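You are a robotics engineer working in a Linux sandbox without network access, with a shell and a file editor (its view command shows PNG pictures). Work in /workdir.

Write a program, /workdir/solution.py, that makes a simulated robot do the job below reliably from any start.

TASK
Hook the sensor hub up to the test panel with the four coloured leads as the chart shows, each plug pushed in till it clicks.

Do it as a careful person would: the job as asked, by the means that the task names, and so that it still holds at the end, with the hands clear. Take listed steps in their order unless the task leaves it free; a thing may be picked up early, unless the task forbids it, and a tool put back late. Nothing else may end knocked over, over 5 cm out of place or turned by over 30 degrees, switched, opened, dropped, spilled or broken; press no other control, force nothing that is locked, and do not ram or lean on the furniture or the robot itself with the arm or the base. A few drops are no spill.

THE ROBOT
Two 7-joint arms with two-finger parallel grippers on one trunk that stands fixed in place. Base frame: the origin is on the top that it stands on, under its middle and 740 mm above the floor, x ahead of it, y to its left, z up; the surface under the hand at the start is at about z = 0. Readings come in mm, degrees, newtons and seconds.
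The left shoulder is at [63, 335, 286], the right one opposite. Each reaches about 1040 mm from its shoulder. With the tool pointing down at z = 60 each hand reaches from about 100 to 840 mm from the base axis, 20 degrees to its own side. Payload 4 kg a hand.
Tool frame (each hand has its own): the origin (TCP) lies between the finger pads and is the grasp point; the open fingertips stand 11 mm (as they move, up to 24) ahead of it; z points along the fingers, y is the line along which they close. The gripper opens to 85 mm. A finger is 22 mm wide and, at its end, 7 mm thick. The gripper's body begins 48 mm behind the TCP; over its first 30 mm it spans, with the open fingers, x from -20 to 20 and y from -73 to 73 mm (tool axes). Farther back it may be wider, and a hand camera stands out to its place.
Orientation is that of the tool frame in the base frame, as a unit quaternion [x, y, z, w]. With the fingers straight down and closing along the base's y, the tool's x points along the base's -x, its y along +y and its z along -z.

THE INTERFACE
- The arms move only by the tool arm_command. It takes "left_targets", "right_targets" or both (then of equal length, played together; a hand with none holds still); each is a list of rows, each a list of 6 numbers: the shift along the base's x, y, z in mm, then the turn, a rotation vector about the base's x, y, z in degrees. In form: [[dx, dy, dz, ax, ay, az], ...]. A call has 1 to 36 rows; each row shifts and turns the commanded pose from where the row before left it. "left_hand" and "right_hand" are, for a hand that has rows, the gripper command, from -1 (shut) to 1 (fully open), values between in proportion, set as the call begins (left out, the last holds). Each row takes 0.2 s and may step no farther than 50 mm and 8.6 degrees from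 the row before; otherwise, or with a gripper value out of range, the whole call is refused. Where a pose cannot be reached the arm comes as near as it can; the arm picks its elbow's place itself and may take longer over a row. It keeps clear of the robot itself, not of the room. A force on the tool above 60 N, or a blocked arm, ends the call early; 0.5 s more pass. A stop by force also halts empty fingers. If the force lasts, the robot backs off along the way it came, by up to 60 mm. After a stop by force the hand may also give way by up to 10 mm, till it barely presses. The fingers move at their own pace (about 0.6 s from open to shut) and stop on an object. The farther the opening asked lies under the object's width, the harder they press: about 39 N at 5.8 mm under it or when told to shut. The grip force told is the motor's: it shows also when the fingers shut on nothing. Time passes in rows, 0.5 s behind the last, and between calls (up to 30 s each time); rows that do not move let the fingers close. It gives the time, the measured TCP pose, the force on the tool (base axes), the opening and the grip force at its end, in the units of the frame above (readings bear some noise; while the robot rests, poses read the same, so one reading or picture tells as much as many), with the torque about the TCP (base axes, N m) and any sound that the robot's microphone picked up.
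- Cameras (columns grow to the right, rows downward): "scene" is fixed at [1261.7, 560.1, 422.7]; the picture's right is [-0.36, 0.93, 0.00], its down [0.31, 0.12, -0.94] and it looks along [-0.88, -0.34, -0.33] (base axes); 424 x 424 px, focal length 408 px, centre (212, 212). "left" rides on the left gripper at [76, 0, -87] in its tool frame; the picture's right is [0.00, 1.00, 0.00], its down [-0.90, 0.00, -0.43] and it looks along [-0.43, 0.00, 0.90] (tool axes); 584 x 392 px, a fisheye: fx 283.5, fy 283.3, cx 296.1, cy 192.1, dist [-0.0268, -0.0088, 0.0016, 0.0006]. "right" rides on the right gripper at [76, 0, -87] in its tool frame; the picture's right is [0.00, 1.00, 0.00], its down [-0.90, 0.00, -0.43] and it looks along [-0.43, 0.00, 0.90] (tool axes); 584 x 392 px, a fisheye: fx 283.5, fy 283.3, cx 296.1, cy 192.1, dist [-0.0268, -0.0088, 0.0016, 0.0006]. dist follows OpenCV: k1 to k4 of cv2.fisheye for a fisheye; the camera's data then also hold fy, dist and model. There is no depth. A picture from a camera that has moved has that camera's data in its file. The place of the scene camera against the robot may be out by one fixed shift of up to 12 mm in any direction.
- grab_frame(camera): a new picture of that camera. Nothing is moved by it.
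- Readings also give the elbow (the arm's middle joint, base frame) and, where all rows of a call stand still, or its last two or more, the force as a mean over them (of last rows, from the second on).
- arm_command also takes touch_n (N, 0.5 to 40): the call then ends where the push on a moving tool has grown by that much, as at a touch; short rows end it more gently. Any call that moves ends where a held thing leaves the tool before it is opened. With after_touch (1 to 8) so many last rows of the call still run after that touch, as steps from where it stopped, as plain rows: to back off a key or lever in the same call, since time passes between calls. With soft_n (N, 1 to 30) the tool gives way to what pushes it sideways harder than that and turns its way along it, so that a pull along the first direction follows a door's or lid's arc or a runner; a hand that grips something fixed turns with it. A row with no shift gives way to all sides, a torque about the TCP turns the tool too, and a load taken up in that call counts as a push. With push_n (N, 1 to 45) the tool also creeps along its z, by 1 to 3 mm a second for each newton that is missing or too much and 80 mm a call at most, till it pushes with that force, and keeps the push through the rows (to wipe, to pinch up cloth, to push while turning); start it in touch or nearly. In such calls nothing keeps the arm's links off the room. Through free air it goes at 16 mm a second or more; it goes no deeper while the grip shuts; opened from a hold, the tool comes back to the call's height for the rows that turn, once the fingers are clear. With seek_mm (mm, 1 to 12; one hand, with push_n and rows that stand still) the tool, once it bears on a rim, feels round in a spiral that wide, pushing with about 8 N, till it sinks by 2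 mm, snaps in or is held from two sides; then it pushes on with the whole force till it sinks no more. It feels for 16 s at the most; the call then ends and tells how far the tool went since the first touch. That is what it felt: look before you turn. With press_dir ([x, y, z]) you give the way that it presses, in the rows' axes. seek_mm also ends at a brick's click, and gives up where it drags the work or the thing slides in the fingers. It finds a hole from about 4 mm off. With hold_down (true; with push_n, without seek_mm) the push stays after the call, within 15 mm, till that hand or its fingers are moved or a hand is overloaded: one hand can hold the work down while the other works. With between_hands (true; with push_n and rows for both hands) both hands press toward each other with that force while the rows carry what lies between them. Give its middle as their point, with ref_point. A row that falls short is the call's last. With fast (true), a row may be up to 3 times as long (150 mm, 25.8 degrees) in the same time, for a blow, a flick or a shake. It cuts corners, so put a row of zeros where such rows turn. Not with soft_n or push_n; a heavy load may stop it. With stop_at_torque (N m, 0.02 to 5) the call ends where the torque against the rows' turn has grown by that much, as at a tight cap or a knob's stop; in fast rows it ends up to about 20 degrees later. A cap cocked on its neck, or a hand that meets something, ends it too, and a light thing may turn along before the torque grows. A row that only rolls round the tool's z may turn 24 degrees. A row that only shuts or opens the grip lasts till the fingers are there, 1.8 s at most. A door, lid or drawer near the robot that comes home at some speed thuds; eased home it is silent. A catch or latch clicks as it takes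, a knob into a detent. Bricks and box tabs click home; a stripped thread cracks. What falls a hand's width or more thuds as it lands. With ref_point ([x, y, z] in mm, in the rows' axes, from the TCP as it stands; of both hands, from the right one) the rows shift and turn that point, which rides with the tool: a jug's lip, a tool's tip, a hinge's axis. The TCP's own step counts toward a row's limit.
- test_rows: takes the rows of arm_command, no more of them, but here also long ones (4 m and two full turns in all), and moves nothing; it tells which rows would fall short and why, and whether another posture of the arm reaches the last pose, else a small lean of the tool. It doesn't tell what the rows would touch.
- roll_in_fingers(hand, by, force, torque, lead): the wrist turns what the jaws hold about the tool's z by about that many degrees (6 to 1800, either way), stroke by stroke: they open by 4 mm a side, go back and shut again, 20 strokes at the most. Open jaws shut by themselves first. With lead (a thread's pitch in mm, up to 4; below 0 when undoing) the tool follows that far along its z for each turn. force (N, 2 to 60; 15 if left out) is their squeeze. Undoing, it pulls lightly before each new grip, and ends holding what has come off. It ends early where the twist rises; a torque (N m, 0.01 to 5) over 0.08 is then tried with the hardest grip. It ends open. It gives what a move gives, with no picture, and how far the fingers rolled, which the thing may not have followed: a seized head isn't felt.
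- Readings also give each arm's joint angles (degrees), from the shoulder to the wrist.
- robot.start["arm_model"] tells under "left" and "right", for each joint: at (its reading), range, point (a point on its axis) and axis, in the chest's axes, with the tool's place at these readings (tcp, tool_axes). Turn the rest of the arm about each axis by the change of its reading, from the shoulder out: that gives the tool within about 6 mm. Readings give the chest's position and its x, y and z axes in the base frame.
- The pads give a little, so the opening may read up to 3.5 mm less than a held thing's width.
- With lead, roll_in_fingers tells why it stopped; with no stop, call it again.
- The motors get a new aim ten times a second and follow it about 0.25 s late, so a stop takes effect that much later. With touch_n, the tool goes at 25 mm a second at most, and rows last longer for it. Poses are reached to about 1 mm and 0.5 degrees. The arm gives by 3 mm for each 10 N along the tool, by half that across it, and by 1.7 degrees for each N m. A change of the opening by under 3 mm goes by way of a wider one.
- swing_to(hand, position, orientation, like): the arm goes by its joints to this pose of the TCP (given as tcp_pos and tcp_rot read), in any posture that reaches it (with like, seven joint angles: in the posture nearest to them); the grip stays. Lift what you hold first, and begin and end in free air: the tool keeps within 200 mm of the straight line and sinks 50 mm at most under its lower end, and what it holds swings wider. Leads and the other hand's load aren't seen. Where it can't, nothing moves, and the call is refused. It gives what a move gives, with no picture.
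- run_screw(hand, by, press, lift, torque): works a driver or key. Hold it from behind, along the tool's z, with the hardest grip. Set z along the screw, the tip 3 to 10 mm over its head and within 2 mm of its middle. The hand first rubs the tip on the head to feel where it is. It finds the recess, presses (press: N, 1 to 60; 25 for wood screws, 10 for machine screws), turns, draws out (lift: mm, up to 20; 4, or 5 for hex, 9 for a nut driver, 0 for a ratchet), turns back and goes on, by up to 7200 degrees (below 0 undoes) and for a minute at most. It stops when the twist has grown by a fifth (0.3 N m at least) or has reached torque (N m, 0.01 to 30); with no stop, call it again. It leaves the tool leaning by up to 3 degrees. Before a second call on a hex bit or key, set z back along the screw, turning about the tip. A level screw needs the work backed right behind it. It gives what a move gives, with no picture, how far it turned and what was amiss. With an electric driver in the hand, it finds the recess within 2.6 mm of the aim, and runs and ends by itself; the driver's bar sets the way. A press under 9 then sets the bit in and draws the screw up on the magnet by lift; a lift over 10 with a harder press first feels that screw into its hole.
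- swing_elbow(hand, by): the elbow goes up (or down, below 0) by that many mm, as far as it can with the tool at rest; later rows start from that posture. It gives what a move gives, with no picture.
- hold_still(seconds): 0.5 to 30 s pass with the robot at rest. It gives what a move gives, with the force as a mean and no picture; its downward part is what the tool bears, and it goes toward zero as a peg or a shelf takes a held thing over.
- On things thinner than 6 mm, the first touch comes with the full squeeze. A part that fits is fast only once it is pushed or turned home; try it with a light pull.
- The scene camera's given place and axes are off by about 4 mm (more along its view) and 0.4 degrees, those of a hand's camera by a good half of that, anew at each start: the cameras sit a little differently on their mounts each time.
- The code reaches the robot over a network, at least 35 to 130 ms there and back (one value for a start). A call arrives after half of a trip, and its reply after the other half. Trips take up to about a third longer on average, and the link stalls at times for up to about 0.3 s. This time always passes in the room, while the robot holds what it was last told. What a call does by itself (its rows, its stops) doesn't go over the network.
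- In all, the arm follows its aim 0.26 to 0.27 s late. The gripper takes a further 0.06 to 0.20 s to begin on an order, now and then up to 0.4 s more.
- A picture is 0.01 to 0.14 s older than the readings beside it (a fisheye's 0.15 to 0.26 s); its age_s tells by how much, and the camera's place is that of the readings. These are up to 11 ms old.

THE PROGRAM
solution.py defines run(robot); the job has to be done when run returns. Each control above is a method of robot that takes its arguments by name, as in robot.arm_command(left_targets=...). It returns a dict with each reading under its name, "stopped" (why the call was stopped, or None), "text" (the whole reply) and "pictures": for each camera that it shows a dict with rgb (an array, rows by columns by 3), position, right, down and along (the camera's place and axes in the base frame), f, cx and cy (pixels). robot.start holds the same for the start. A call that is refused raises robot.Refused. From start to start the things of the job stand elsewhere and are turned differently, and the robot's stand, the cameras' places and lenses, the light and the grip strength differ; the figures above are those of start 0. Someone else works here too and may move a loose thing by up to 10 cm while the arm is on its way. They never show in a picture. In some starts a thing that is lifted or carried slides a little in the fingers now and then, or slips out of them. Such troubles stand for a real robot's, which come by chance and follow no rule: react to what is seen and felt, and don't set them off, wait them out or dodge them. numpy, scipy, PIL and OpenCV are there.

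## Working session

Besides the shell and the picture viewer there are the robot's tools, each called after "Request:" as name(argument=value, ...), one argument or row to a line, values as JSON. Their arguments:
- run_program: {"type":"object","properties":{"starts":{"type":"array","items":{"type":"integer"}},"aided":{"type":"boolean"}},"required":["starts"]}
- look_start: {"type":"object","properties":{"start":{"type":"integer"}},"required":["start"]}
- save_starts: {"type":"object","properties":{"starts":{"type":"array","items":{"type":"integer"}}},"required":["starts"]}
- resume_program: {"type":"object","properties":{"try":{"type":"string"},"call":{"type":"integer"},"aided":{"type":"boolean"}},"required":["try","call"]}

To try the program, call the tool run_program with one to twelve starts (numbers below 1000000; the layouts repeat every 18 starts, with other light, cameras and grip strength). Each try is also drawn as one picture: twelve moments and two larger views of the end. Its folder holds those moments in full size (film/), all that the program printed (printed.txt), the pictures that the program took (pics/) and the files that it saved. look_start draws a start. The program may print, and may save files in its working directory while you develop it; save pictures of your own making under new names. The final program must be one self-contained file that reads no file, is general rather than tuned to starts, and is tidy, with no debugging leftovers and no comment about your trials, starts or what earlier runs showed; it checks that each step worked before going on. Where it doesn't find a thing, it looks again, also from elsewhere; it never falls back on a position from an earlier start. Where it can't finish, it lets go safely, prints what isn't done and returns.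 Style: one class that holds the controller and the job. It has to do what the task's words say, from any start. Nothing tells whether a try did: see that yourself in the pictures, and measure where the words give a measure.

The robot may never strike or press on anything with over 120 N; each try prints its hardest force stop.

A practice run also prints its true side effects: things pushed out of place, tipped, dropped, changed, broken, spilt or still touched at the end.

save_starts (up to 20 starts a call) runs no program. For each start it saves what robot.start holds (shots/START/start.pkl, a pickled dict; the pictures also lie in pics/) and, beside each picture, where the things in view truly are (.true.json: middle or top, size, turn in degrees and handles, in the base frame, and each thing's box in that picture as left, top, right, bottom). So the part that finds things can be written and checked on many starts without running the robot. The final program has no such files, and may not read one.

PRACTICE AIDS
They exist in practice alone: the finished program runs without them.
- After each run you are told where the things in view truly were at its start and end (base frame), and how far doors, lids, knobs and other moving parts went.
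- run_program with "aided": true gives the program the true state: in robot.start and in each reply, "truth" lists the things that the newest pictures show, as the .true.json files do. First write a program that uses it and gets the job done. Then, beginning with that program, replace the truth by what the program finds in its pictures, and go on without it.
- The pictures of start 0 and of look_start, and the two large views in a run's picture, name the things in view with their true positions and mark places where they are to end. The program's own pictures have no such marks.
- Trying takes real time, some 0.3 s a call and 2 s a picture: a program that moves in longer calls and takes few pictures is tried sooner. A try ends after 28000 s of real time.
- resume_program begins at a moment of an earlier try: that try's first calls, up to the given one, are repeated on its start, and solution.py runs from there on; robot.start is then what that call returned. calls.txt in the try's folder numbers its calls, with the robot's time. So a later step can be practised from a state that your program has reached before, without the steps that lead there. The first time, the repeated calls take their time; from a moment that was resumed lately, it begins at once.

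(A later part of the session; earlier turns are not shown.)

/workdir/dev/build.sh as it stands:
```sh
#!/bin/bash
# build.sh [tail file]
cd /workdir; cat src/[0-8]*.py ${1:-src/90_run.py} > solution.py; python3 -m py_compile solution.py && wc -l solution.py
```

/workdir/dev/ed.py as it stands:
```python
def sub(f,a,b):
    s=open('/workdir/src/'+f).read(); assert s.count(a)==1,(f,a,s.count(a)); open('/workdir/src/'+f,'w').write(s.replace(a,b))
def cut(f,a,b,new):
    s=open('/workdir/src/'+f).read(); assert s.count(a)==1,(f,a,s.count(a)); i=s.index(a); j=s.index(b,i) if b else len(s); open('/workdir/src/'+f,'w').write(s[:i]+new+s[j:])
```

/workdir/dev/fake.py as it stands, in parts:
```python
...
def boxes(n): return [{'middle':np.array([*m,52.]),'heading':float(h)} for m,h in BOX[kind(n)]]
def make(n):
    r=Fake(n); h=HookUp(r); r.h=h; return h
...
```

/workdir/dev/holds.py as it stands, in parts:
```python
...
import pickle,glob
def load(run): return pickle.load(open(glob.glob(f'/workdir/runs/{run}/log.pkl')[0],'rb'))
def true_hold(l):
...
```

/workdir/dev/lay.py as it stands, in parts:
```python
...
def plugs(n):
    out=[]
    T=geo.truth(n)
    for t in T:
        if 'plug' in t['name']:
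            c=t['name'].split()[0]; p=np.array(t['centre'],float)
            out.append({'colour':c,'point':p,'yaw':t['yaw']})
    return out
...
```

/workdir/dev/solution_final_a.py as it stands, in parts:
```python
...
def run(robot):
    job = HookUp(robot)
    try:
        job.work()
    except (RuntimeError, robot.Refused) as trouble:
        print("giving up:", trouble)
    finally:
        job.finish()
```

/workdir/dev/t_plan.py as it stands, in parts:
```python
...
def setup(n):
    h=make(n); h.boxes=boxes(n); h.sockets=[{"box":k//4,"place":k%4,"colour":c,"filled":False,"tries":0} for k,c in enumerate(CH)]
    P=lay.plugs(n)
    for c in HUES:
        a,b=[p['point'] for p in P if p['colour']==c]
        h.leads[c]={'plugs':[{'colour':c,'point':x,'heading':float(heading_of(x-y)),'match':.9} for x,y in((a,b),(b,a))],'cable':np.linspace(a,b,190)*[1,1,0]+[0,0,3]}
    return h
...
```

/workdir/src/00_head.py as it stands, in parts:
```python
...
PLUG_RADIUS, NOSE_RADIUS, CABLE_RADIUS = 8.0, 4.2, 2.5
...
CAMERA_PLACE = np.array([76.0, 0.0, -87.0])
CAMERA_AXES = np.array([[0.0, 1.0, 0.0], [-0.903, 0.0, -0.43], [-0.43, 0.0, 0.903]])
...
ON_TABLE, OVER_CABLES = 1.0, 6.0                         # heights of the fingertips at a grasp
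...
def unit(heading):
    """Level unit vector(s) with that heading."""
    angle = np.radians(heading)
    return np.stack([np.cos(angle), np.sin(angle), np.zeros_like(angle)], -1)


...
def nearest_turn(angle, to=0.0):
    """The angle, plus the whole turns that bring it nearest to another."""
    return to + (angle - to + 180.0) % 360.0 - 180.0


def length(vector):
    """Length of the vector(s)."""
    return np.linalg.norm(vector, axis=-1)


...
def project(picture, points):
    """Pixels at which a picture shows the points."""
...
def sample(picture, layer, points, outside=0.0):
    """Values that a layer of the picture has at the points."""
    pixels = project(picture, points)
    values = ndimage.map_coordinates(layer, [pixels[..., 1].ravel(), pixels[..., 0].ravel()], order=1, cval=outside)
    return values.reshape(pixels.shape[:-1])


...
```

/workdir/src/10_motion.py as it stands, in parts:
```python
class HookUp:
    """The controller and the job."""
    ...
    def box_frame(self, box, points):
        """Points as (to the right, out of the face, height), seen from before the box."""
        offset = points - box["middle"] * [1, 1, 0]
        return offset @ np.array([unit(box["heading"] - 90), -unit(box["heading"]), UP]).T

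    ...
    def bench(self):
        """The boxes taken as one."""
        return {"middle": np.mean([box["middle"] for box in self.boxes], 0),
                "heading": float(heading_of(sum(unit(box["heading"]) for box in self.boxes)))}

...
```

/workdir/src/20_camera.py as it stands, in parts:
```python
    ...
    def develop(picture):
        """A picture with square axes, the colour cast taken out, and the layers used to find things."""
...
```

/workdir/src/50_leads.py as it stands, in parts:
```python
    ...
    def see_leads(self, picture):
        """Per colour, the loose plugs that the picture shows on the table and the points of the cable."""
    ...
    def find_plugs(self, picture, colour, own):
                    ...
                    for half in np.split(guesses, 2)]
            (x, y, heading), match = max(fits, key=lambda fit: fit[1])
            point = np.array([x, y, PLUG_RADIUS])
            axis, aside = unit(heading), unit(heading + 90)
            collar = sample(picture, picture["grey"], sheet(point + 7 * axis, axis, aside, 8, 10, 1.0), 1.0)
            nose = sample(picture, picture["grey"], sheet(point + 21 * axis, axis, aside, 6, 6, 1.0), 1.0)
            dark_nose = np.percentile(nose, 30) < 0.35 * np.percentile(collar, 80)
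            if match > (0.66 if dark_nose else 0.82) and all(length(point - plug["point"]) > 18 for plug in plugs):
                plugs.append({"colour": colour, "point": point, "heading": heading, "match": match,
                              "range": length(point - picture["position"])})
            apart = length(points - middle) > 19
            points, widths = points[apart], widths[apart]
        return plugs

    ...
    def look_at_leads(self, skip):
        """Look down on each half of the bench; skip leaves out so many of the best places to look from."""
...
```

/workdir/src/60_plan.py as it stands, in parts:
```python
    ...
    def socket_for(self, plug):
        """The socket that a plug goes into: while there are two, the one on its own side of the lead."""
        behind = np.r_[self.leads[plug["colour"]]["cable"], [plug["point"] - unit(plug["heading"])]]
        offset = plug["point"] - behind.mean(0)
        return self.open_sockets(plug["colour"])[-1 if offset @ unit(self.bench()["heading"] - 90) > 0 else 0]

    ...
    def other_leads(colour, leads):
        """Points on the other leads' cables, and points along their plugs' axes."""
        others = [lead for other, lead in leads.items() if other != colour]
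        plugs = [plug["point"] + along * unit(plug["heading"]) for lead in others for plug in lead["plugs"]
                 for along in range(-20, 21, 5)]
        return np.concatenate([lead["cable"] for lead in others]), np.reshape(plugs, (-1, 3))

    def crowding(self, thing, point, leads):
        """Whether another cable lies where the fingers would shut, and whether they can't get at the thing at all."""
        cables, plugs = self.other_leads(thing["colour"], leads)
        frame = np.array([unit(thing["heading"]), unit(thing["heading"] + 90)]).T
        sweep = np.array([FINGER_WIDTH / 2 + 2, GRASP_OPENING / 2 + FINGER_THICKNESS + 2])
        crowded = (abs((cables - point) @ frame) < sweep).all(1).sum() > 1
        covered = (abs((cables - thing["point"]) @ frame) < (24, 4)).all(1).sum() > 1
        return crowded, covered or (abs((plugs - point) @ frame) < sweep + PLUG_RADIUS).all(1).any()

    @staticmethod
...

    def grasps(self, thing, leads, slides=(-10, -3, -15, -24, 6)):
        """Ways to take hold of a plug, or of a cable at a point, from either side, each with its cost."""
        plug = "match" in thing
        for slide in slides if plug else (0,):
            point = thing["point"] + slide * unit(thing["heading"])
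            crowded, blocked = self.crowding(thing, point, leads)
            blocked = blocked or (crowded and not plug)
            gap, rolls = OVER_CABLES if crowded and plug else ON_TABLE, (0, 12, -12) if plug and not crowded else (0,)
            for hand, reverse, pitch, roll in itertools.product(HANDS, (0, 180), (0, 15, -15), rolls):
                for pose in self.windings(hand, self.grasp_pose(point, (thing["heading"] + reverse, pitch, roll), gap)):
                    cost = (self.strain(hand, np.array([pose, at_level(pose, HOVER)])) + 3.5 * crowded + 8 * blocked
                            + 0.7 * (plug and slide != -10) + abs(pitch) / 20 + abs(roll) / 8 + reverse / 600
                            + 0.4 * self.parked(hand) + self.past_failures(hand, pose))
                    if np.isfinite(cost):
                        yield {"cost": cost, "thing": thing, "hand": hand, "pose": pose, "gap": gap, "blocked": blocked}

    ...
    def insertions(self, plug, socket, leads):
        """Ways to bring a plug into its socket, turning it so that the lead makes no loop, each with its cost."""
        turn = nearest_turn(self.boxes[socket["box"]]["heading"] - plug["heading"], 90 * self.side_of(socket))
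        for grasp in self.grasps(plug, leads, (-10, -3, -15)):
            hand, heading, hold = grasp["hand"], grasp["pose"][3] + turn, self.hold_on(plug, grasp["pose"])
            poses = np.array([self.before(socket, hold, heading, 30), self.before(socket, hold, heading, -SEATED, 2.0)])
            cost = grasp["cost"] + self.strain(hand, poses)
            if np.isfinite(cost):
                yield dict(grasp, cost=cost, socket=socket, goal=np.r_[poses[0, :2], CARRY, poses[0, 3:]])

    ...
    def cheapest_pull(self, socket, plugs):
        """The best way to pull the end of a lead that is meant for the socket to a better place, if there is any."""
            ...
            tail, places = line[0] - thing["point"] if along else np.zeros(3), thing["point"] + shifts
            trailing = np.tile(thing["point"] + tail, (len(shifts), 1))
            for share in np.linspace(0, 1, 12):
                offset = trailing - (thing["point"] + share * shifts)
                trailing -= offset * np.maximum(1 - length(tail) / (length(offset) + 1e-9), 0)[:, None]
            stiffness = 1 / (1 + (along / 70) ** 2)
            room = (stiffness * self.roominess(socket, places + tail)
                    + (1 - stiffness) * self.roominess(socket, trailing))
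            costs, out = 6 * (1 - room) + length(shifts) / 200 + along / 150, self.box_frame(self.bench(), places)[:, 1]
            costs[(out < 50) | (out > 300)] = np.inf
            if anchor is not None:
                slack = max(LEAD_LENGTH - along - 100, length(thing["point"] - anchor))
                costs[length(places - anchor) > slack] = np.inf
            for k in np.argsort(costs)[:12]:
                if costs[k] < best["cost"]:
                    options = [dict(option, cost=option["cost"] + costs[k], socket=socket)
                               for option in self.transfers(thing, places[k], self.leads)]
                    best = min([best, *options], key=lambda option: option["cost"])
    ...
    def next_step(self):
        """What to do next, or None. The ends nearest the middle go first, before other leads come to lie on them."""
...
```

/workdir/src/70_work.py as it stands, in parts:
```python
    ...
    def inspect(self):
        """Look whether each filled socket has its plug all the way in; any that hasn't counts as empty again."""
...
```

View /workdir/runs/021_start72016/film.png

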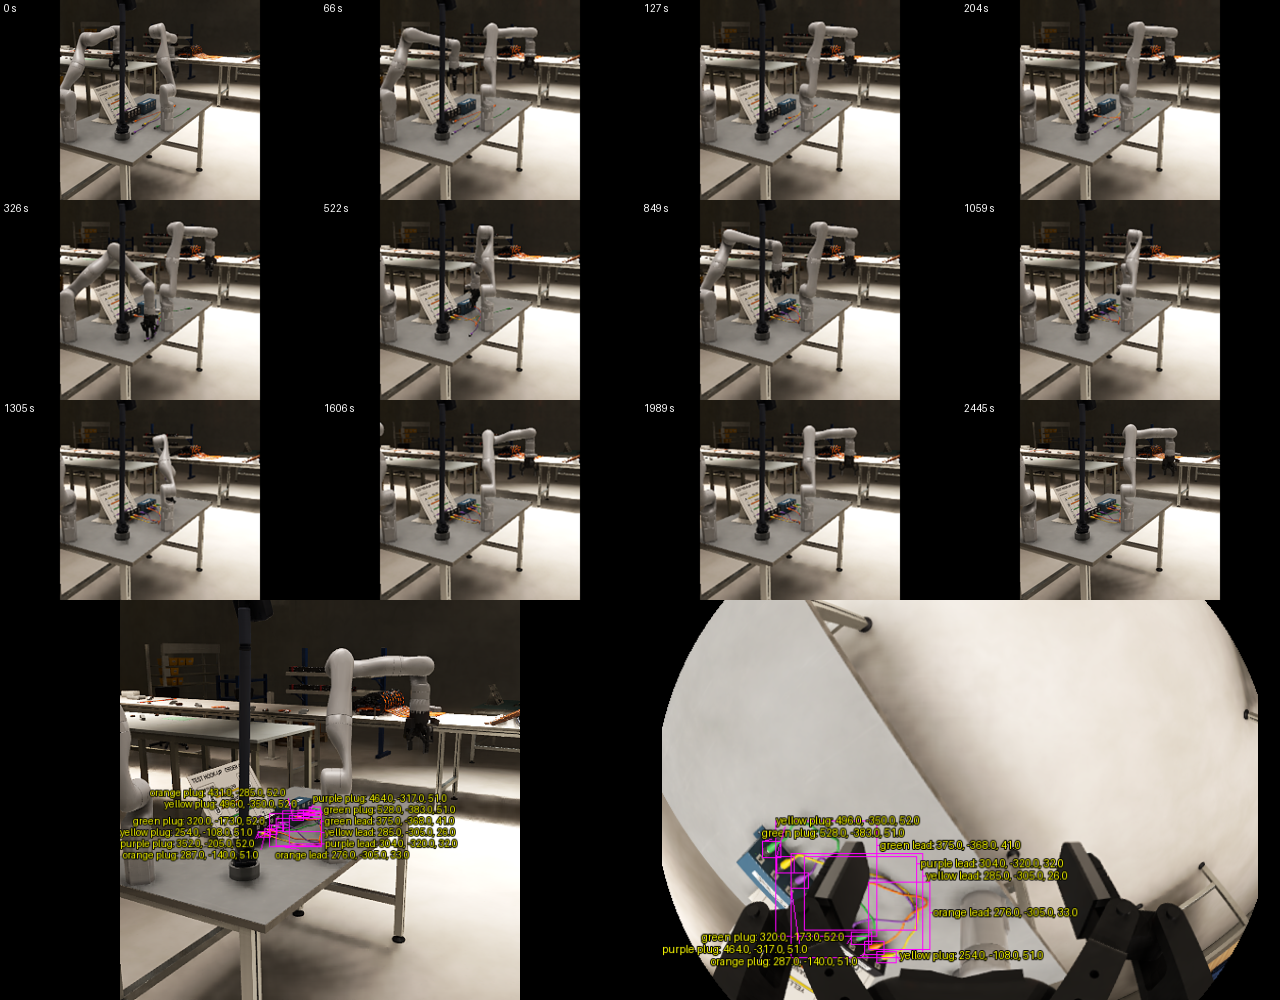

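```bash
cd /workdir/runs/021_start72016; python3 - <<'E'
import glob,json,cv2,numpy as np,re
T={int(l.split()[0]):float(l.split()[1]) for l in open('calls.txt')}
F=sorted(glob.glob('pics/*.png'),key=lambda f:int(re.search(r'(\d+)_',f)[1]))
J=[(f,json.load(open(f[:-4]+'.json'))) for f in F]
print(J[5][1].keys())
sel=[]
for f,j in J:
    n=int(re.search(r'(\d+)_',f)[1]); p=np.array(j['position'])
    if n and p[2]>250 and p[0]<300 and 'left' in f: sel.append((n,f))
print(len(J),len(sel),[(n,int(T.get(n,0))) for n,f in sel])
pick=[sel[i] for i in np.linspace(1,len(sel)-1,12).astype(int)]
ims=[]
for n,f in pick:
    im=cv2.imread(f)[:300]; cv2.putText(im,f'{T.get(n,0):.0f}s',(3,18),0,0.6,(0,0,255),2); ims.append(im)
cv2.imwrite('/workdir/v/z.png',np.vstack([np.hstack(ims[i:i+3]) for i in range(0,12,3)]))
E
```

```text
dict_keys(['position', 'right', 'down', 'along', 'f', 'cx', 'cy', 'fy', 'dist', 'model', 'age_s'])
168 32 [(43, 94), (81, 173), (113, 231), (130, 266), (188, 409), (227, 481), (267, 563), (307, 648), (344, 725), (348, 738), (421, 891), (451, 954), (465, 979), (546, 1136), (575, 1211), (655, 1367), (693, 1447), (772, 1606), (776, 1613), (830, 1725), (860, 1795), (887, 1845), (928, 1945), (954, 2003), (1006, 2124), (1039, 2194), (1047, 2202), (1099, 2326), (1118, 2370), (1122, 2373), (1158, 2434), (1183, 0)]
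```

View /workdir/v/z.png

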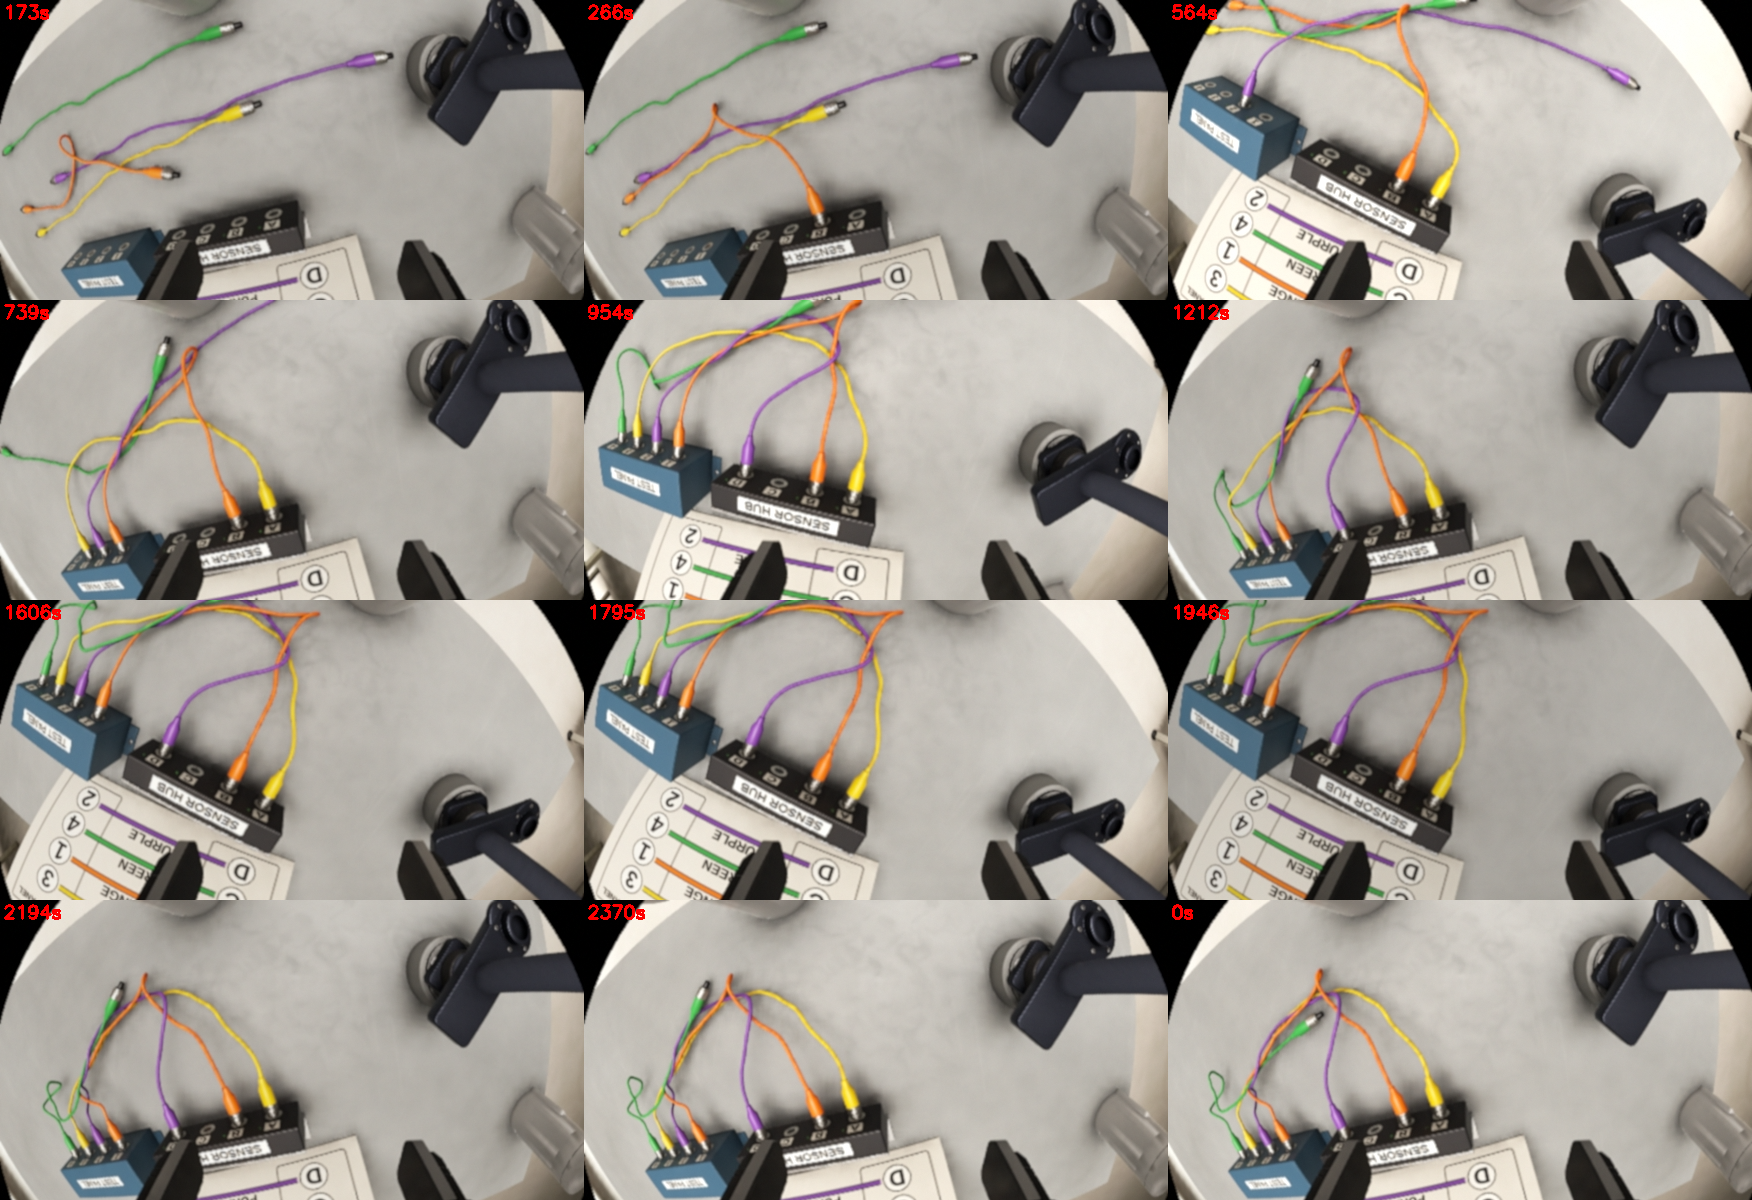

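```bash
cd /workdir/dev; cat > t_pics.py <<'E'
# plan offline from the saved pictures of a clean run: t_pics.py run filledmask picA picB
from fake import *
import json,glob,time,re
from PIL import Image
CH=['yellow','orange','green','purple','orange','purple','yellow','green']
def loadpic(run,n):
    f=glob.glob(f'/workdir/runs/{run}/pics/{n:03d}_*.png')[0]; j=json.load(open(f[:-4]+'.json')); j['rgb']=np.array(Image.open(f).convert('RGB')); return HookUp.develop(j)
def state(run,mask,idx):
    n=int(run.split('start')[1]); h=make(n%18); h.boxes=boxes(n)
    h.sockets=[{"box":k//4,"place":k%4,"colour":c,"filled":mask[k]=='1',"tries":0} for k,c in enumerate(CH)]
    it=iter([[loadpic(run,i)] for i in idx]); h.views=lambda *a:next(it); h.look_at_leads(0); return h
def show(h,s):
    b=h.bench()
    return s and np.isfinite(s['cost']) and (round(float(s['cost']),1),s['hand'],s['thing']['colour'],'P' if 'match' in s['thing'] else 'c',h.box_frame(b,s['thing']['point'])[:2].round().tolist(),s['pose'][3:].round().tolist(),h.box_frame(b,s['place'])[:2].round().tolist() if 'place' in s else '',bool(s['blocked']))
if __name__=='__main__':
    h=state(sys.argv[1],sys.argv[2],[int(x) for x in sys.argv[3:]]); b=h.bench()
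    print({c[0]:[(h.box_frame(b,p['point'])[:2].round().tolist(),round(nearest_turn(p['heading']-b['heading']))) for p in L['plugs']] for c,L in h.leads.items()})
    t=time.time(); print(show(h,h.next_step()),round(time.time()-t,1))
E
python3 - <<'E'
from fake import *
import glob,json,re
h=make(16); h.boxes=boxes(16); b=h.bench(); out=[]
for f in sorted(glob.glob('/workdir/runs/021_start72016/pics/*.json'),key=lambda f:int(re.search(r'(\d+)_[lrs]',f.split('/')[-1])[1]))[7:]:
    j=json.load(open(f)); n=int(f.split('/')[-1].split('_')[0]); p=np.array(j['position'])
    if p[2]>250: out.append(f'{n}'); continue
    A=np.array([j['right'],j['down'],j['along']]); R=A.T@CAMERA_AXES; tcp=p-R@CAMERA_PLACE; g=tcp+R[:,2]*(8-tcp[2])/R[2,2]
    out.append(f"[{n}{f.split('_')[-1][0]} %d,%d]"%tuple(h.box_frame(b,g)[:2]))
print(' '.join(out))
E
```

```text
34 43 [55r -14,39] 72 81 [86l -42,83] [97l -148,61] 113 121 130 138 [142r 8,228] 158 164 [172l -313,146] 188 196 [204l -181,123] [214l -192,62] 227 234 [239r 89,140] [247r 99,61] 260 267 [275r 239,118] [285r 54,61] 299 307 [314r 281,67] [324r 144,59] 337 344 348 356 [360r 78,124] 375 379 [384r 323,255] [394r 188,61] 414 421 [425l -312,266] [435l -59,60] 451 458 465 472 [477r 175,108] 491 495 [501r 74,126] 516 520 [525r 161,107] 539 546 [554r 169,134] 568 575 [583r 124,131] [587r 138,104] [591r 121,112] [595r 126,102] 599 603 [607r 158,140] 622 626 [631r 203,126] 647 655 [663r 152,129] [667r 152,127] [671r 151,132] 686 693 [700r 153,137] [704r 166,133] [708r 137,142] 724 728 [733r 79,149] 748 752 [757r 96,124] [761r 84,103] 765 772 776 783 [787r 199,114] [792r 180,121] 796 800 [804r 123,137] [808r 145,137] [813r 138,127] 823 830 [838r 231,83] [842r 208,88] 853 860 [867r 121,110] [871r 125,97] [875r 107,94] 879 887 [895r 123,131] [899r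 155,126] 903 908 [912r 118,132] 916 920 928 935 [939r 214,116] [943r 190,131] 947 954 [961r 118,129] 973 978 [983r -29,198] 995 999 1006 1014 [1018r 34,154] 1032 1039 [1043l -26,212] 1047 1054 1062 1066 [1070r 173,80] [1074r 164,107] [1078r 169,122] 1092 1099 [1106r 167,83] 1110 1118 1122 1129 [1133r 224,112] 1137 1142 [1147r 167,76] 1151 1158 [1165r -25,210] 1183 1190 [1197l -45,154] [1206l -102,60] [1221l -125,2] [1225l 4,37]
```

```bash
cd /workdir/dev; t() { python3 t_pics.py 021_start72016 00000000 34 43; python3 t_pics.py 021_start72016 11000000 188 196;  python3 t_pics.py 021_start72016 11011111 458 465; python3 t_pics.py 021_start72016 11011111 1039 1032;python3 t_pics.py 021_start72016 11011111 1122 1129; }; t 2>&1 | cut -c1-250; python3 - <<'E'
from ed import *
f='60_plan.py'
sub(f,'def grasps(self, thing, leads, slides=(-10, -3, -15, -24, 6)):','def grasps(self, thing, leads, slides=(-10, -3, -15, -24, 6), pitches=(0, 15, -15, 30, -30, 42, -42)):')
sub(f,'(0, 180), (0, 15, -15), rolls)','(0, 180), pitches, rolls)')
sub(f,'self.grasps(plug, leads, (-10, -3, -15))','self.grasps(plug, leads, (-10, -3, -15), (0, 15, -15))')
E
./build.sh dev/tail.py; t 2>&1 | grep -v "^{"
```

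```text
{'y': [([-191.0, 127.0], 93), ([366.0, 49.0], -86)], 'o': [([376.0, 108.0], -83), ([-174.0, 25.0], 84)], 'g': [([-197.0, 236.0], 88), ([353.0, 256.0], -93)], 'p': [([187.0, 136.0], -89), ([-367.0, 151.0], 91)]}
(6.1, 'right', 'orange', 'c', [-8.0, 40.0], [303.0, 0.0, 0.0], [98.0, 146.0], False) 3.6
{'y': [([-191.0, 127.0], 93)], 'o': [([249.0, 119.0], -85)], 'g': [([364.0, 265.0], -129)], 'p': [([98.0, 142.0], -84), ([-426.0, 289.0], 89)]}
(3.8, 'right', 'purple', 'P', [98.0, 142.0], [141.0, 0.0, 0.0], '', False) 8.3
{'y': [], 'o': [], 'g': [([-90.0, 222.0], 129)], 'p': []}
(5.1, 'left', 'green', 'P', [-90.0, 222.0], [174.0, 15.0, 0.0], '', False) 0.1
{'y': [], 'o': [], 'g': [([-25.0, 209.0], 132)], 'p': []}
(10.5, 'right', 'green', 'c', [158.0, 97.0], [200.0, 0.0, 0.0], [98.0, 97.0], False) 3.7
{'y': [], 'o': [], 'g': [([-24.0, 213.0], 131)], 'p': []}
(10.2, 'right', 'green', 'c', [181.0, 100.0], [205.0, 0.0, 0.0], [121.0, 100.0], False) 2.3
1414 solution.py
(6.1, 'right', 'orange', 'c', [-8.0, 40.0], [303.0, 0.0, 0.0], [98.0, 146.0], False) 3.7
(3.8, 'right', 'purple', 'P', [98.0, 142.0], [141.0, 0.0, 0.0], '', False) 11.6
(5.1, 'left', 'green', 'P', [-90.0, 222.0], [174.0, 15.0, 0.0], '', False) 0.1
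(10.5, 'right', 'green', 'c', [158.0, 97.0], [200.0, 0.0, 0.0], [98.0, 97.0], False) 7.3
(10.2, 'right', 'green', 'c', [181.0, 100.0], [205.0, 0.0, 0.0], [121.0, 100.0], False) 8.8
```

```bash
cd /workdir/dev; cat > /tmp/q.py <<'E'
import sys; sys.path.insert(0,'/workdir/dev')
from t_pics import *
for mask,idx in (('00000000',(34,43)),('11000000',(188,196)),('11011111',(458,465)),('11011111',(491,495)),('11011111',(599,603)),('11011111',(1039,1032))):
    h=state('021_start72016',mask,idx); so=h.sockets[2]; P=[p for p in h.leads['green']['plugs'] if h.socket_for(p) is so]
    print(idx,[(h.box_frame(h.bench(),p['point'])[:2].round().tolist(),[tuple(map(int,h.crowding(p,p['point']+s*unit(p['heading']),h.leads))) for s in (-24,-15,-10,-3,6)]) for p in P])
    if P:
        print('  ins',show(h,min(h.insertions(P[0],so,h.leads),key=lambda o:o['cost'],default=None)))
        for o in sorted(h.grasps(P[0],h.leads),key=lambda o:o['cost'])[:2]: print('  grasp',show(h,o))
    print('  pull',show(h,h.cheapest_pull(so,P)))
E
python3 /tmp/q.py; python3 - <<'E'
import cv2,numpy as np,glob
ims=[cv2.imread(glob.glob(f'/workdir/runs/021_start72016/pics/{n:03d}_*.png')[0])[:330] for n in (458,477,983,1043,1165,1197)]
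cv2.imwrite('/workdir/v/z.png',np.vstack([np.hstack(ims[:3]),np.hstack(ims[3:])]))
E
```

```text
(34, 43) [([-197.0, 236.0], [(0, 0), (0, 0), (0, 0), (0, 0), (0, 0)])]
  ins None
  pull (13.5, 'right', 'green', 'c', [252.0, 252.0], [137.0, 0.0, 0.0], [58.0, 172.0], False)
(188, 196) []
  pull (6.2, 'right', 'green', 'c', [206.0, 152.0], [282.0, 0.0, 0.0], [248.0, 110.0], False)
(458, 465) [([-90.0, 222.0], [(1, 0), (1, 0), (1, 0), (1, 0), (1, 0)])]
  ins (5.1, 'left', 'green', 'P', [-90.0, 222.0], [174.0, 15.0, 0.0], '', False)
  grasp (4.8, 'left', 'green', 'P', [-90.0, 222.0], [174.0, 0.0, 0.0], '', False)
  grasp (5.0, 'right', 'green', 'P', [-90.0, 222.0], [174.0, 30.0, 0.0], '', False)
  pull (6.0, 'right', 'green', 'c', [173.0, 108.0], [264.0, 0.0, 0.0], [196.0, 163.0], False)
(491, 495) [([-82.0, 218.0], [(1, 0), (1, 0), (1, 0), (1, 0), (1, 0)])]
  ins (4.5, 'left', 'green', 'P', [-82.0, 218.0], [166.0, 0.0, 0.0], '', False)
  grasp (4.2, 'left', 'green', 'P', [-82.0, 218.0], [166.0, 0.0, 0.0], '', False)
  grasp (4.5, 'left', 'green', 'P', [-82.0, 218.0], [166.0, 0.0, 0.0], '', False)
  pull (5.2, 'right', 'green', 'c', [67.0, 134.0], [158.0, 0.0, 0.0], [25.0, 92.0], False)
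(599, 603) [([-74.0, 221.0], [(1, 0), (1, 0), (1, 0), (1, 0), (0, 0)])]
  ins (4.2, 'left', 'green', 'P', [-74.0, 221.0], [173.0, 0.0, 0.0], '', False)
  grasp (2.2, 'right', 'green', 'P', [-74.0, 221.0], [173.0, 30.0, 0.0], '', False)
  grasp (2.8, 'right', 'green', 'P', [-74.0, 221.0], [173.0, 42.0, 0.0], '', False)
  pull (4.9, 'left', 'green', 'P', [-74.0, 221.0], [173.0, 15.0, 12.0], [-35.0, 129.0], False)
(1039, 1032) [([-25.0, 209.0], [(1, 1), (1, 1), (1, 1), (1, 1), (1, 1)])]
  ins None
  grasp (12.7, 'right', 'green', 'P', [-25.0, 209.0], [177.0, 15.0, 0.0], '', True)
  grasp (12.9, 'right', 'green', 'P', [-25.0, 209.0], [177.0, 15.0, 0.0], '', True)
  pull (10.5, 'right', 'green', 'c', [158.0, 97.0], [200.0, 0.0, 0.0], [98.0, 97.0], False)
```

View /workdir/v/z.png

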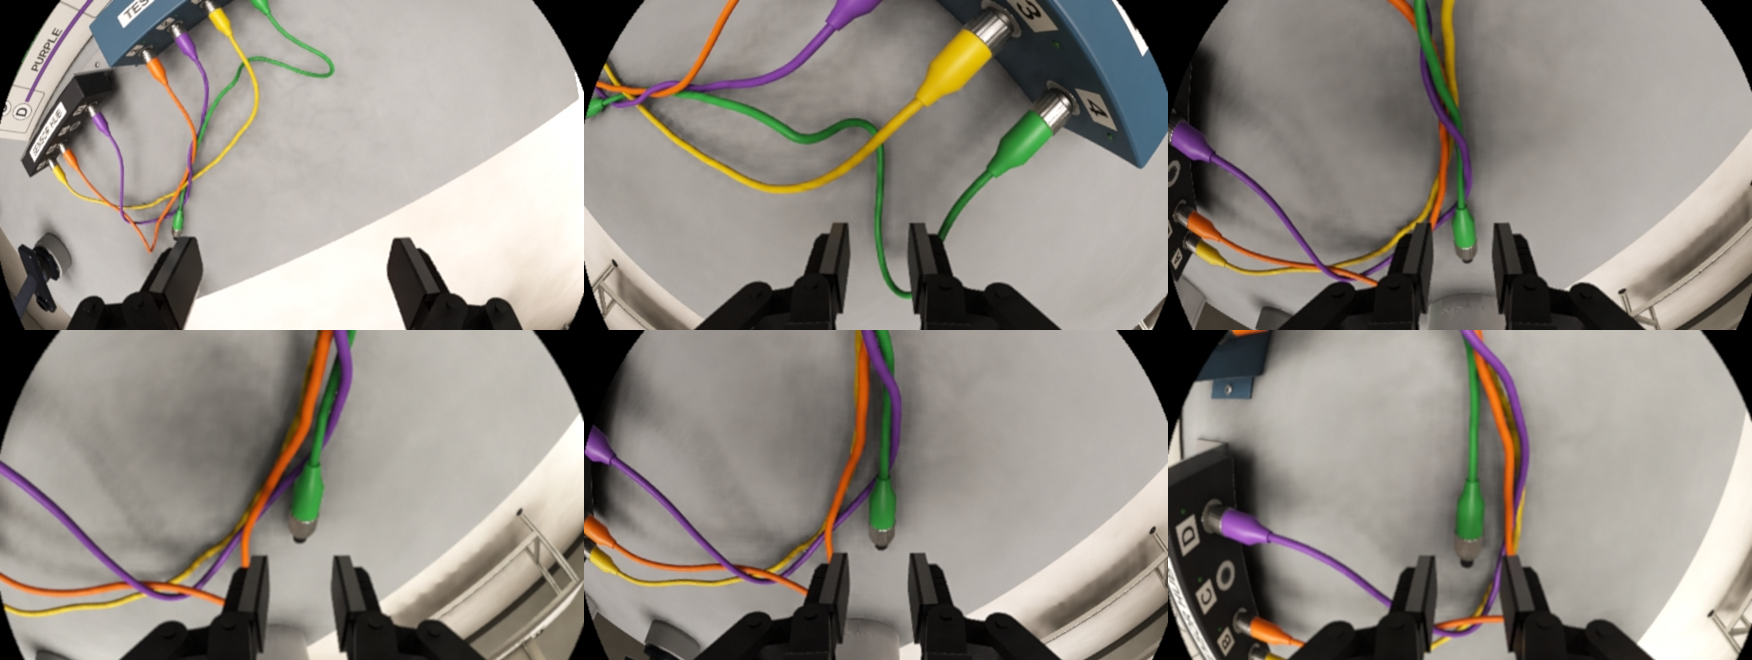

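```bash
cd /workdir/dev; python3 - <<'E'
from ed import *
f='50_leads.py'
sub(f,'''                plugs.append({"colour": colour, "point": point, "heading": heading, "match": match,
                              "range": length(point - picture["position"])})
''','''                back = point + np.arange(-22, 23)[:, None] * axis
                plugs.append({"colour": colour, "point": point, "heading": heading, "match": match,
                              "covered": sample(picture, crossing.astype(np.float32), back).sum() > 2,
                              "range": length(point - picture["position"])})
''')
f='60_plan.py'
sub(f,'''        covered = (abs((cables - thing["point"]) @ frame) < (24, 4)).all(1).sum() > 1
        return crowded, covered or (abs((plugs - point) @ frame) < sweep + PLUG_RADIUS).all(1).any()
''','''        hemmed_in = (abs((plugs - point) @ frame) < sweep + PLUG_RADIUS).all(1).any()
        return crowded, hemmed_in or thing.get("covered", crowded)
''')
sub(f,'''            blocked = blocked or (crowded and not plug)
''','')
sub(f,'''            gap, rolls = OVER_CABLES if crowded and plug else ON_TABLE, (0, 12, -12) if plug and not crowded else (0,)
''','''            gap = OVER_CABLES if crowded and plug else ON_TABLE
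            rolls = (0, 12, -12) if plug and not crowded else (0,)
''')
sub(f,'pitches=(0, 15, -15, 30, -30, 42, -42)','pitches=(0, 15, -15, 32, -32)')
sub(f,'''            costs, out = 6 * (1 - room) + length(shifts) / 200 + along / 150, self.box_frame(self.bench(), places)[:, 1]
''','''            moved = stiffness * length(shifts) + (1 - stiffness) * length(trailing - thing["point"] - tail)
            costs = 6 * (1 - room) + 5 * np.maximum(1 - moved / 60, 0) + length(shifts) / 200 + along / 150
            out = self.box_frame(self.bench(), places)[:, 1]
''')
s=open('t_plan.py').read(); open('t_plan.py','w').write(s.replace("'match':.9}","'match':.9,'covered':False}"))
s=open('tail.py').read()
open('tail_r.py','w').write(s.replace('    try:\n        try:\n','''    learn = job.learn_job
    def learn2():
        learn()
        for s in job.sockets: s["filled"] = True
        job.inspect()
    job.learn_job = learn2
    try:
        try:
'''))
E
./build.sh dev/tail_r.py; python3 /tmp/q.py;  python3 t_plan.py | cut -c1-5,130-; grep -n "" ../runs/021_start72016/calls.txt | sed -n '425,450p' | cut -d: -f2 | tr '\n' ';'
```

```text
1424 solution.py
(34, 43) [([-197.0, 236.0], [(0, 0), (0, 0), (0, 0), (0, 0), (0, 0)])]
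  ins None
  pull (13.5, 'right', 'green', 'c', [252.0, 252.0], [137.0, 0.0, 0.0], [58.0, 172.0], False)
(188, 196) []
  pull (6.5, 'right', 'green', 'c', [231.0, 168.0], [282.0, 0.0, 0.0], [291.0, 168.0], False)
(458, 465) [([-90.0, 222.0], [(1, 0), (1, 0), (1, 0), (1, 0), (1, 0)])]
  ins (5.1, 'left', 'green', 'P', [-90.0, 222.0], [174.0, 15.0, 0.0], '', False)
  grasp (4.8, 'left', 'green', 'P', [-90.0, 222.0], [174.0, 0.0, 0.0], '', False)
  grasp (5.1, 'left', 'green', 'P', [-90.0, 222.0], [174.0, 15.0, 0.0], '', False)
  pull (7.0, 'left', 'green', 'P', [-90.0, 222.0], [174.0, 0.0, 0.0], [-196.0, 116.0], False)
(491, 495) [([-82.0, 218.0], [(1, 0), (1, 0), (1, 0), (1, 0), (1, 0)])]
  ins (4.5, 'left', 'green', 'P', [-82.0, 218.0], [166.0, 0.0, 0.0], '', False)
  grasp (4.2, 'left', 'green', 'P', [-82.0, 218.0], [166.0, 0.0, 0.0], '', False)
  grasp (4.5, 'left', 'green', 'P', [-82.0, 218.0], [166.0, 0.0, 0.0], '', False)
  pull (6.3, 'left', 'green', 'P', [-82.0, 218.0], [166.0, 0.0, 0.0], [-221.0, 160.0], False)
(599, 603) [([-74.0, 221.0], [(1, 0), (1, 0), (1, 0), (1, 0), (0, 0)])]
  ins (4.2, 'left', 'green', 'P', [-74.0, 221.0], [173.0, 0.0, 0.0], '', False)
  grasp (2.3, 'right', 'green', 'P', [-74.0, 221.0], [173.0, 32.0, 0.0], '', False)
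  grasp (3.0, 'left', 'green', 'P', [-74.0, 221.0], [173.0, 15.0, 12.0], '', False)
  pull (4.9, 'left', 'green', 'P', [-74.0, 221.0], [173.0, 15.0, 12.0], [-35.0, 129.0], False)
(1039, 1032) [([-25.0, 209.0], [(1, 0), (1, 0), (1, 0), (1, 0), (1, 0)])]
  ins None
  grasp (4.7, 'right', 'green', 'P', [-25.0, 209.0], [177.0, 15.0, 0.0], '', False)
  grasp (5.0, 'right', 'green', 'P', [-25.0, 209.0], [177.0, 15.0, 0.0], '', False)
  pull (6.7, 'right', 'green', 'P', [-25.0, 209.0], [177.0, 15.0, 0.0], [-48.0, 153.0], False)
 0 A   0  0  0.4|  4 p [-2, 53] [-2, 263] 2.7
 1 A2  0  0  0.2|  9 o [216, 40] [22, 120] 3.5
 2 B   0  0  0.5|  2 p [-195, 64]  1.5
 3 B   0  0  0.5|  5 p [1, 25] [150, 174] 5.9
 4 B   0-12  2.6|  11 o [-244, 22] [-138, 128] 2.4
 5 C   0  0  0.2|  3 g [-202, 138]  0.5
 6 A   0  0  0.4|  3 p [-171, 44]  2.7
 7 B   0  0  0.5|  3 p [-156, 49]  2.2
 8 A2  0  0  0.2|  5 p [-176, 131]  0.2
 9 B   0  0  0.5|  11 y [-202, 189] [-202, 129] 2.0
10 A2  0  0  0.2|  4 y [185, 57]  1.5
11 B   0  0  0.5|  9 y [91, 218] [229, 160] 4.8
12 B   0  0  0.5|  3 p [-152, 39]  3.8
13 C  15 12  2.2|  4 p [-197, 142]  0.5
14 B   0  0  0.5|  5 o [-172, 94]  0.2
15 B   0  0  0.5|  11 o [-162, 69]  1.5
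16 B   0  0  0.5|  4 o [-7, 52] [99, 158] 5.4
17 A2  0  0  0.2|  8 o [1, 56] [149, 205] 3.4
425 902.7 s arm_command;426 903.7 s hold_still;427 903.8 s grab_frame;428 904.2 s test_rows;429 905.0 s arm_command;430 909.6 s arm_command;431 910.4 s arm_command;432 912.3 s arm_command;433 912.4 s test_rows;434 918.0 s arm_command;435 922.8 s arm_command;436 924.4 s arm_command;437 925.9 s arm_command;438 926.1 s test_rows;439 928.1 s arm_command;440 929.1 s hold_still;441 929.2 s grab_frame;442 929.5 s test_rows;443 936.5 s arm_command;444 937.5 s hold_still;445 937.6 s grab_frame;446 942.6 s test_rows;447 950.4 s arm_command;448 952.6 s arm_command;449 953.6 s hold_still;450 953.6 s grab_frame;
```

```bash
cd /workdir/dev; python3 - <<'E'
from ed import *
sub('60_plan.py','''hemmed_in or thing.get("covered", crowded)''','''hemmed_in or (thing["covered"] if "match" in thing else crowded)''')
E
./build.sh dev/tail_r.py; cat > /tmp/q2.py <<'E'
import sys; sys.path.insert(0,'/workdir/dev')
from fake import *
import pickle
def redevelop(l):
    p=dict(l['picture']); p['cx']+=.5; p['cy']+=.5
    return HookUp.develop(p)
A=[];B=[];tot=0
for run in ('019_start41019','020_start15','020_start33','020_start4'):
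    L=pickle.load(open(f'/workdir/runs/{run}/log.pkl','rb')); h=make(int(run.split('start')[1])%18)
    for k,l in enumerate(L):
        if l['tag'] not in('hover','look_at_leads') or k%2: continue
        h.boxes,h.sockets=l['boxes'],l['sockets']; pic=redevelop(l); S=h.see_leads(pic)
        for c,lead in S.items():
            for p in lead['plugs']:
                tot+=1; cab,_=h.other_leads(c,S); fr=np.array([unit(p['heading']),unit(p['heading']+90)]).T
                old=(abs((cab-p['point'])@fr)<(24,4)).all(1).sum()>1
                if old or p['covered']:
                    r=int(55*pic['f']/p['range']); im=cv2.resize(cv2.getRectSubPix(np.ascontiguousarray(pic['rgb'][...,::-1]),(2*r,2*r),tuple(project(pic,p['point']))),(130,130),interpolation=cv2.INTER_CUBIC)
                    cv2.putText(im,c[0]+('o' if old else ''),(2,12),0,0.5,(0,0,255),1); (A if p['covered'] else B).append(im)
print(tot,len(A),len(B))
def rows(X):
    X=X[::max(1,len(X)//24)][:24]; X+=[np.zeros((130,130,3),np.uint8)]*(24-len(X)); return np.vstack([np.hstack(X[:12]),np.hstack(X[12:])])
cv2.imwrite('/workdir/v/z.png',np.vstack([rows(A),np.zeros((20,1560,3),np.uint8),rows(B)]))
E
python3 /tmp/q2.py
```

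```text
1424 solution.py
345 23 3
```

View /workdir/v/z.png

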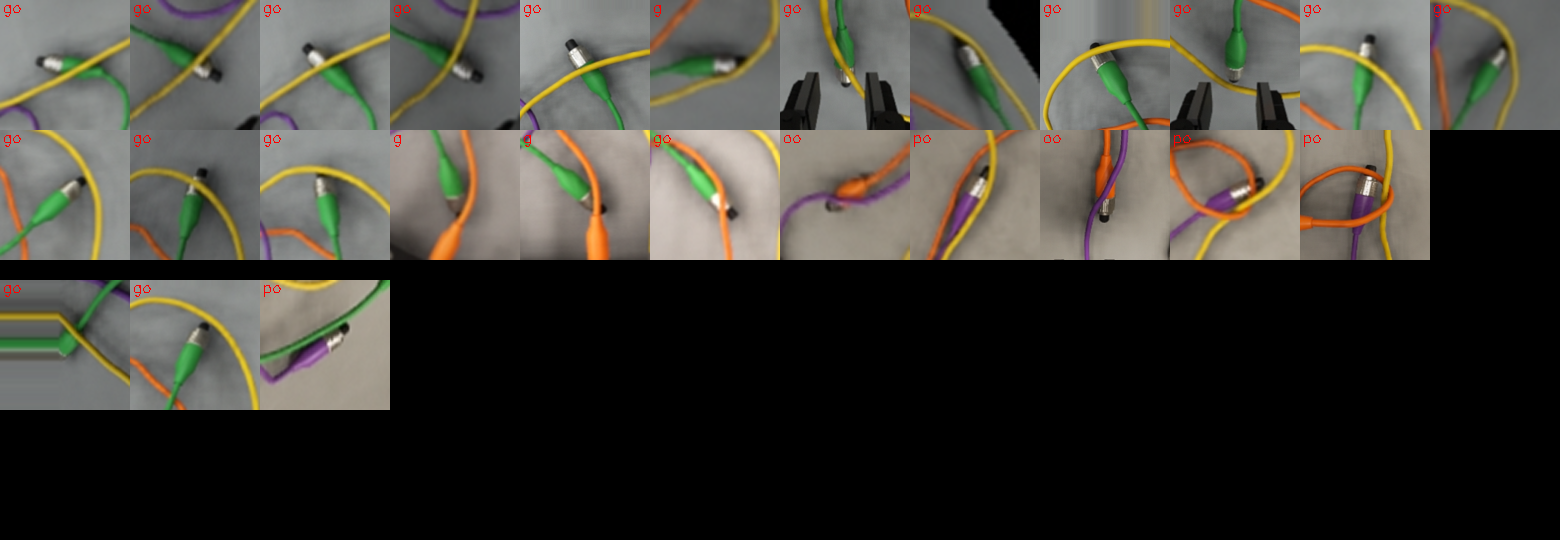

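```bash
cd /workdir/dev; python3 - <<'E'
from ed import *
sub('50_leads.py','back = point + np.arange(-22, 23)[:, None] * axis','body = point + np.arange(-22, 13)[:, None] * axis')
sub('50_leads.py','crossing.astype(np.float32), back)','crossing.astype(np.float32), body)')
s=open('tail_r.py').read()
s=s.replace('''    job = HookUp(robot)
''','''    print(sorted(robot.start), list(robot.start.get("pictures", {})))
    job = HookUp(robot)
''').replace('''    def learn2():
        learn()
''','''    def learn2():
        job.boxes = [{"middle": np.array([*m, 52.0]), "heading": 45.0} for m in ((315.6, -147.7), (492, -324))]
        job.sockets = [{"box": k // 4, "place": k % 4, "colour": c, "filled": True, "tries": 0}
                       for k, c in enumerate("yellow orange green purple orange purple yellow green".split())]
''')
open('tail_r.py','w').write(s)
E
./build.sh dev/tail_r.py
```

```text
1427 solution.py
```

Request:
resume_program(
  try="021_start72016",
  call=439,
  aided=true,
)

```text
start 72016: the program ran to its end; ended at 1488 s after 278 calls; force stops 0; side effects: none; picture: runs/022_start72016/film.png
truly, at the start (base frame, mm): green lead middle [288.0, -463.0, 3.0]; green plug middle [103.0, -261.0, 8.0], turned 46.0 degrees; green plug middle [471.0, -667.0, 8.0], turned 46.0 degrees; yellow lead middle [401.0, -362.0, 3.0]; yellow plug middle [181.0, -190.0, 8.0], turned 53.0 degrees; yellow plug middle [625.0, -530.0, 8.0], turned 52.0 degrees; purple lead middle [242.0, -274.0, 3.0]; purple plug middle [44.0, -85.0, 8.0], turned 98.0 degrees; purple plug middle [438.0, -465.0, 8.0], turned 63.0 degrees; orange lead middle [426.0, -357.0, 4.0]; orange plug middle [263.0, -131.0, 8.0], turned 37.0 degrees; orange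 plug middle [591.0, -578.0, 8.0], turned -127.0 degrees; hook-up chart middle [484.0, -27.0, 133.0], turned -41.0 degrees
truly, at the end (base frame, mm): green lead middle [367.0, -358.0, 37.0]; green plug middle [319.0, -173.0, 51.0], turned 131.0 degrees; green plug middle [528.0, -383.0, 52.0], turned -44.0 degrees; yellow lead middle [288.0, -312.0, 21.0]; yellow plug middle [254.0, -108.0, 51.0], turned 59.0 degrees; yellow plug middle [495.0, -349.0, 51.0], turned -52.0 degrees; purple lead middle [282.0, -299.0, 31.0]; purple plug middle [352.0, -205.0, 51.0], turned -43.0 degrees; purple plug middle [463.0, -317.0, 52.0], turned -59.0 degrees; orange lead middle [246.0, -288.0, 28.0]; orange plug middle [287.0, -140.0, 51.0], turned 145.0 degrees; orange plug middle [430.0, -285.0, 52.0], turned -53.0 degrees
['arm_model', 'chest axes', 'chest position', 'left_contact_force', 'left_elbow', 'left_finger_force', 'left_joint angles', 'left_opening', 'left_tcp_pos', 'left_tcp_rot', 'left_wrist_torque', 'pictures', "right joints allow a turn about the tool's z of", 'right_contact_force', 'right_elbow', 'right_finger_force', 'right_joint angles', 'right_opening', 'right_tcp_pos', 'right_tcp_rot', 'right_wrist_torque', 'stopped', 'text', 'time', 'truth'] []
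green clicked into the hub
done: all four leads are plugged in at both ends
```

```bash
cd /workdir/dev; python3 dg.py 022_start72016 0 99 | cut -c1-170; grep -E "TEST|route|can_follow|arrived|CMD" ../runs/022_start72016/log.txt | cut -c1-260 | head -20
```

```text
== 022_start72016 10
0 963#27 p5 gP0(-82,218) l4.8 noroute NOHOVER
1 983#38 p7 gc0(78,125) >(134,102) r6.8 h8 c0.3 d0 d7 pulled
2 1033#62 p10 gc0(152,133) >(194,90) r11.9 h11 NOHOVER
3 1060#74 p13 gc0(181,156) >(138,114) r13.3 h14 c0.0 d-1 d-0 pulled
4 1113#99 p16 gc0(182,145) >(126,122) r14.6/15/0 h17 h18 h19 h20 c2.5 d0 d2 pulled
5 1189#139 p22 gc0(116,138) >(172,115) r12.9 h23 h24 h25 h26 NOHOVER
6 1281#175 p28 gc0(71,91) >(15,68) r10.6 h29 c12.5 d0 CARRY! CARRY! d31 NOPULL
7 1327#201 p31 gP0(-14,175) l6.7/-15/0 noroute NOHOVER
8 1361#215 p33 gP0(-12,176) >(-54,133) r7.9/15/0 h34 c6.7 d-0 d4 pulled
9 1418#243 p36 gP0(-52,136) l0.6 h37 c0.1 d-0 s38:.58[-10,17,0] IN
 963.0 #27 route left [206.1, -335.1, 80.0, 168.7, 0.0, 0.0] -> None  
1334.4 #203 route left [265.5, -349.5, 80.0, 180.7, -15.0, 0.0] -> None  cpu3
1463.2 #263   CMD left [308.0, -185.0, 65.7, 45.4, 4.5, 0.7] stopped in row 3 (left hand): it sank and bears again, or is held from two sides; the comm {the left tool went since the first touch:(1.90,1.40,0.10)} (-0.10,-1.40,0.00) 16.00
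1468.1 #265   CMD left [311.3, -180.7, 66.9, 44.5, 2.8, 0.5] stopped in row 9 (left hand): the force on the tool changed by as much as was asked; the c {heard:snap} (-1.40,-0.60,0.90) 16.00
```

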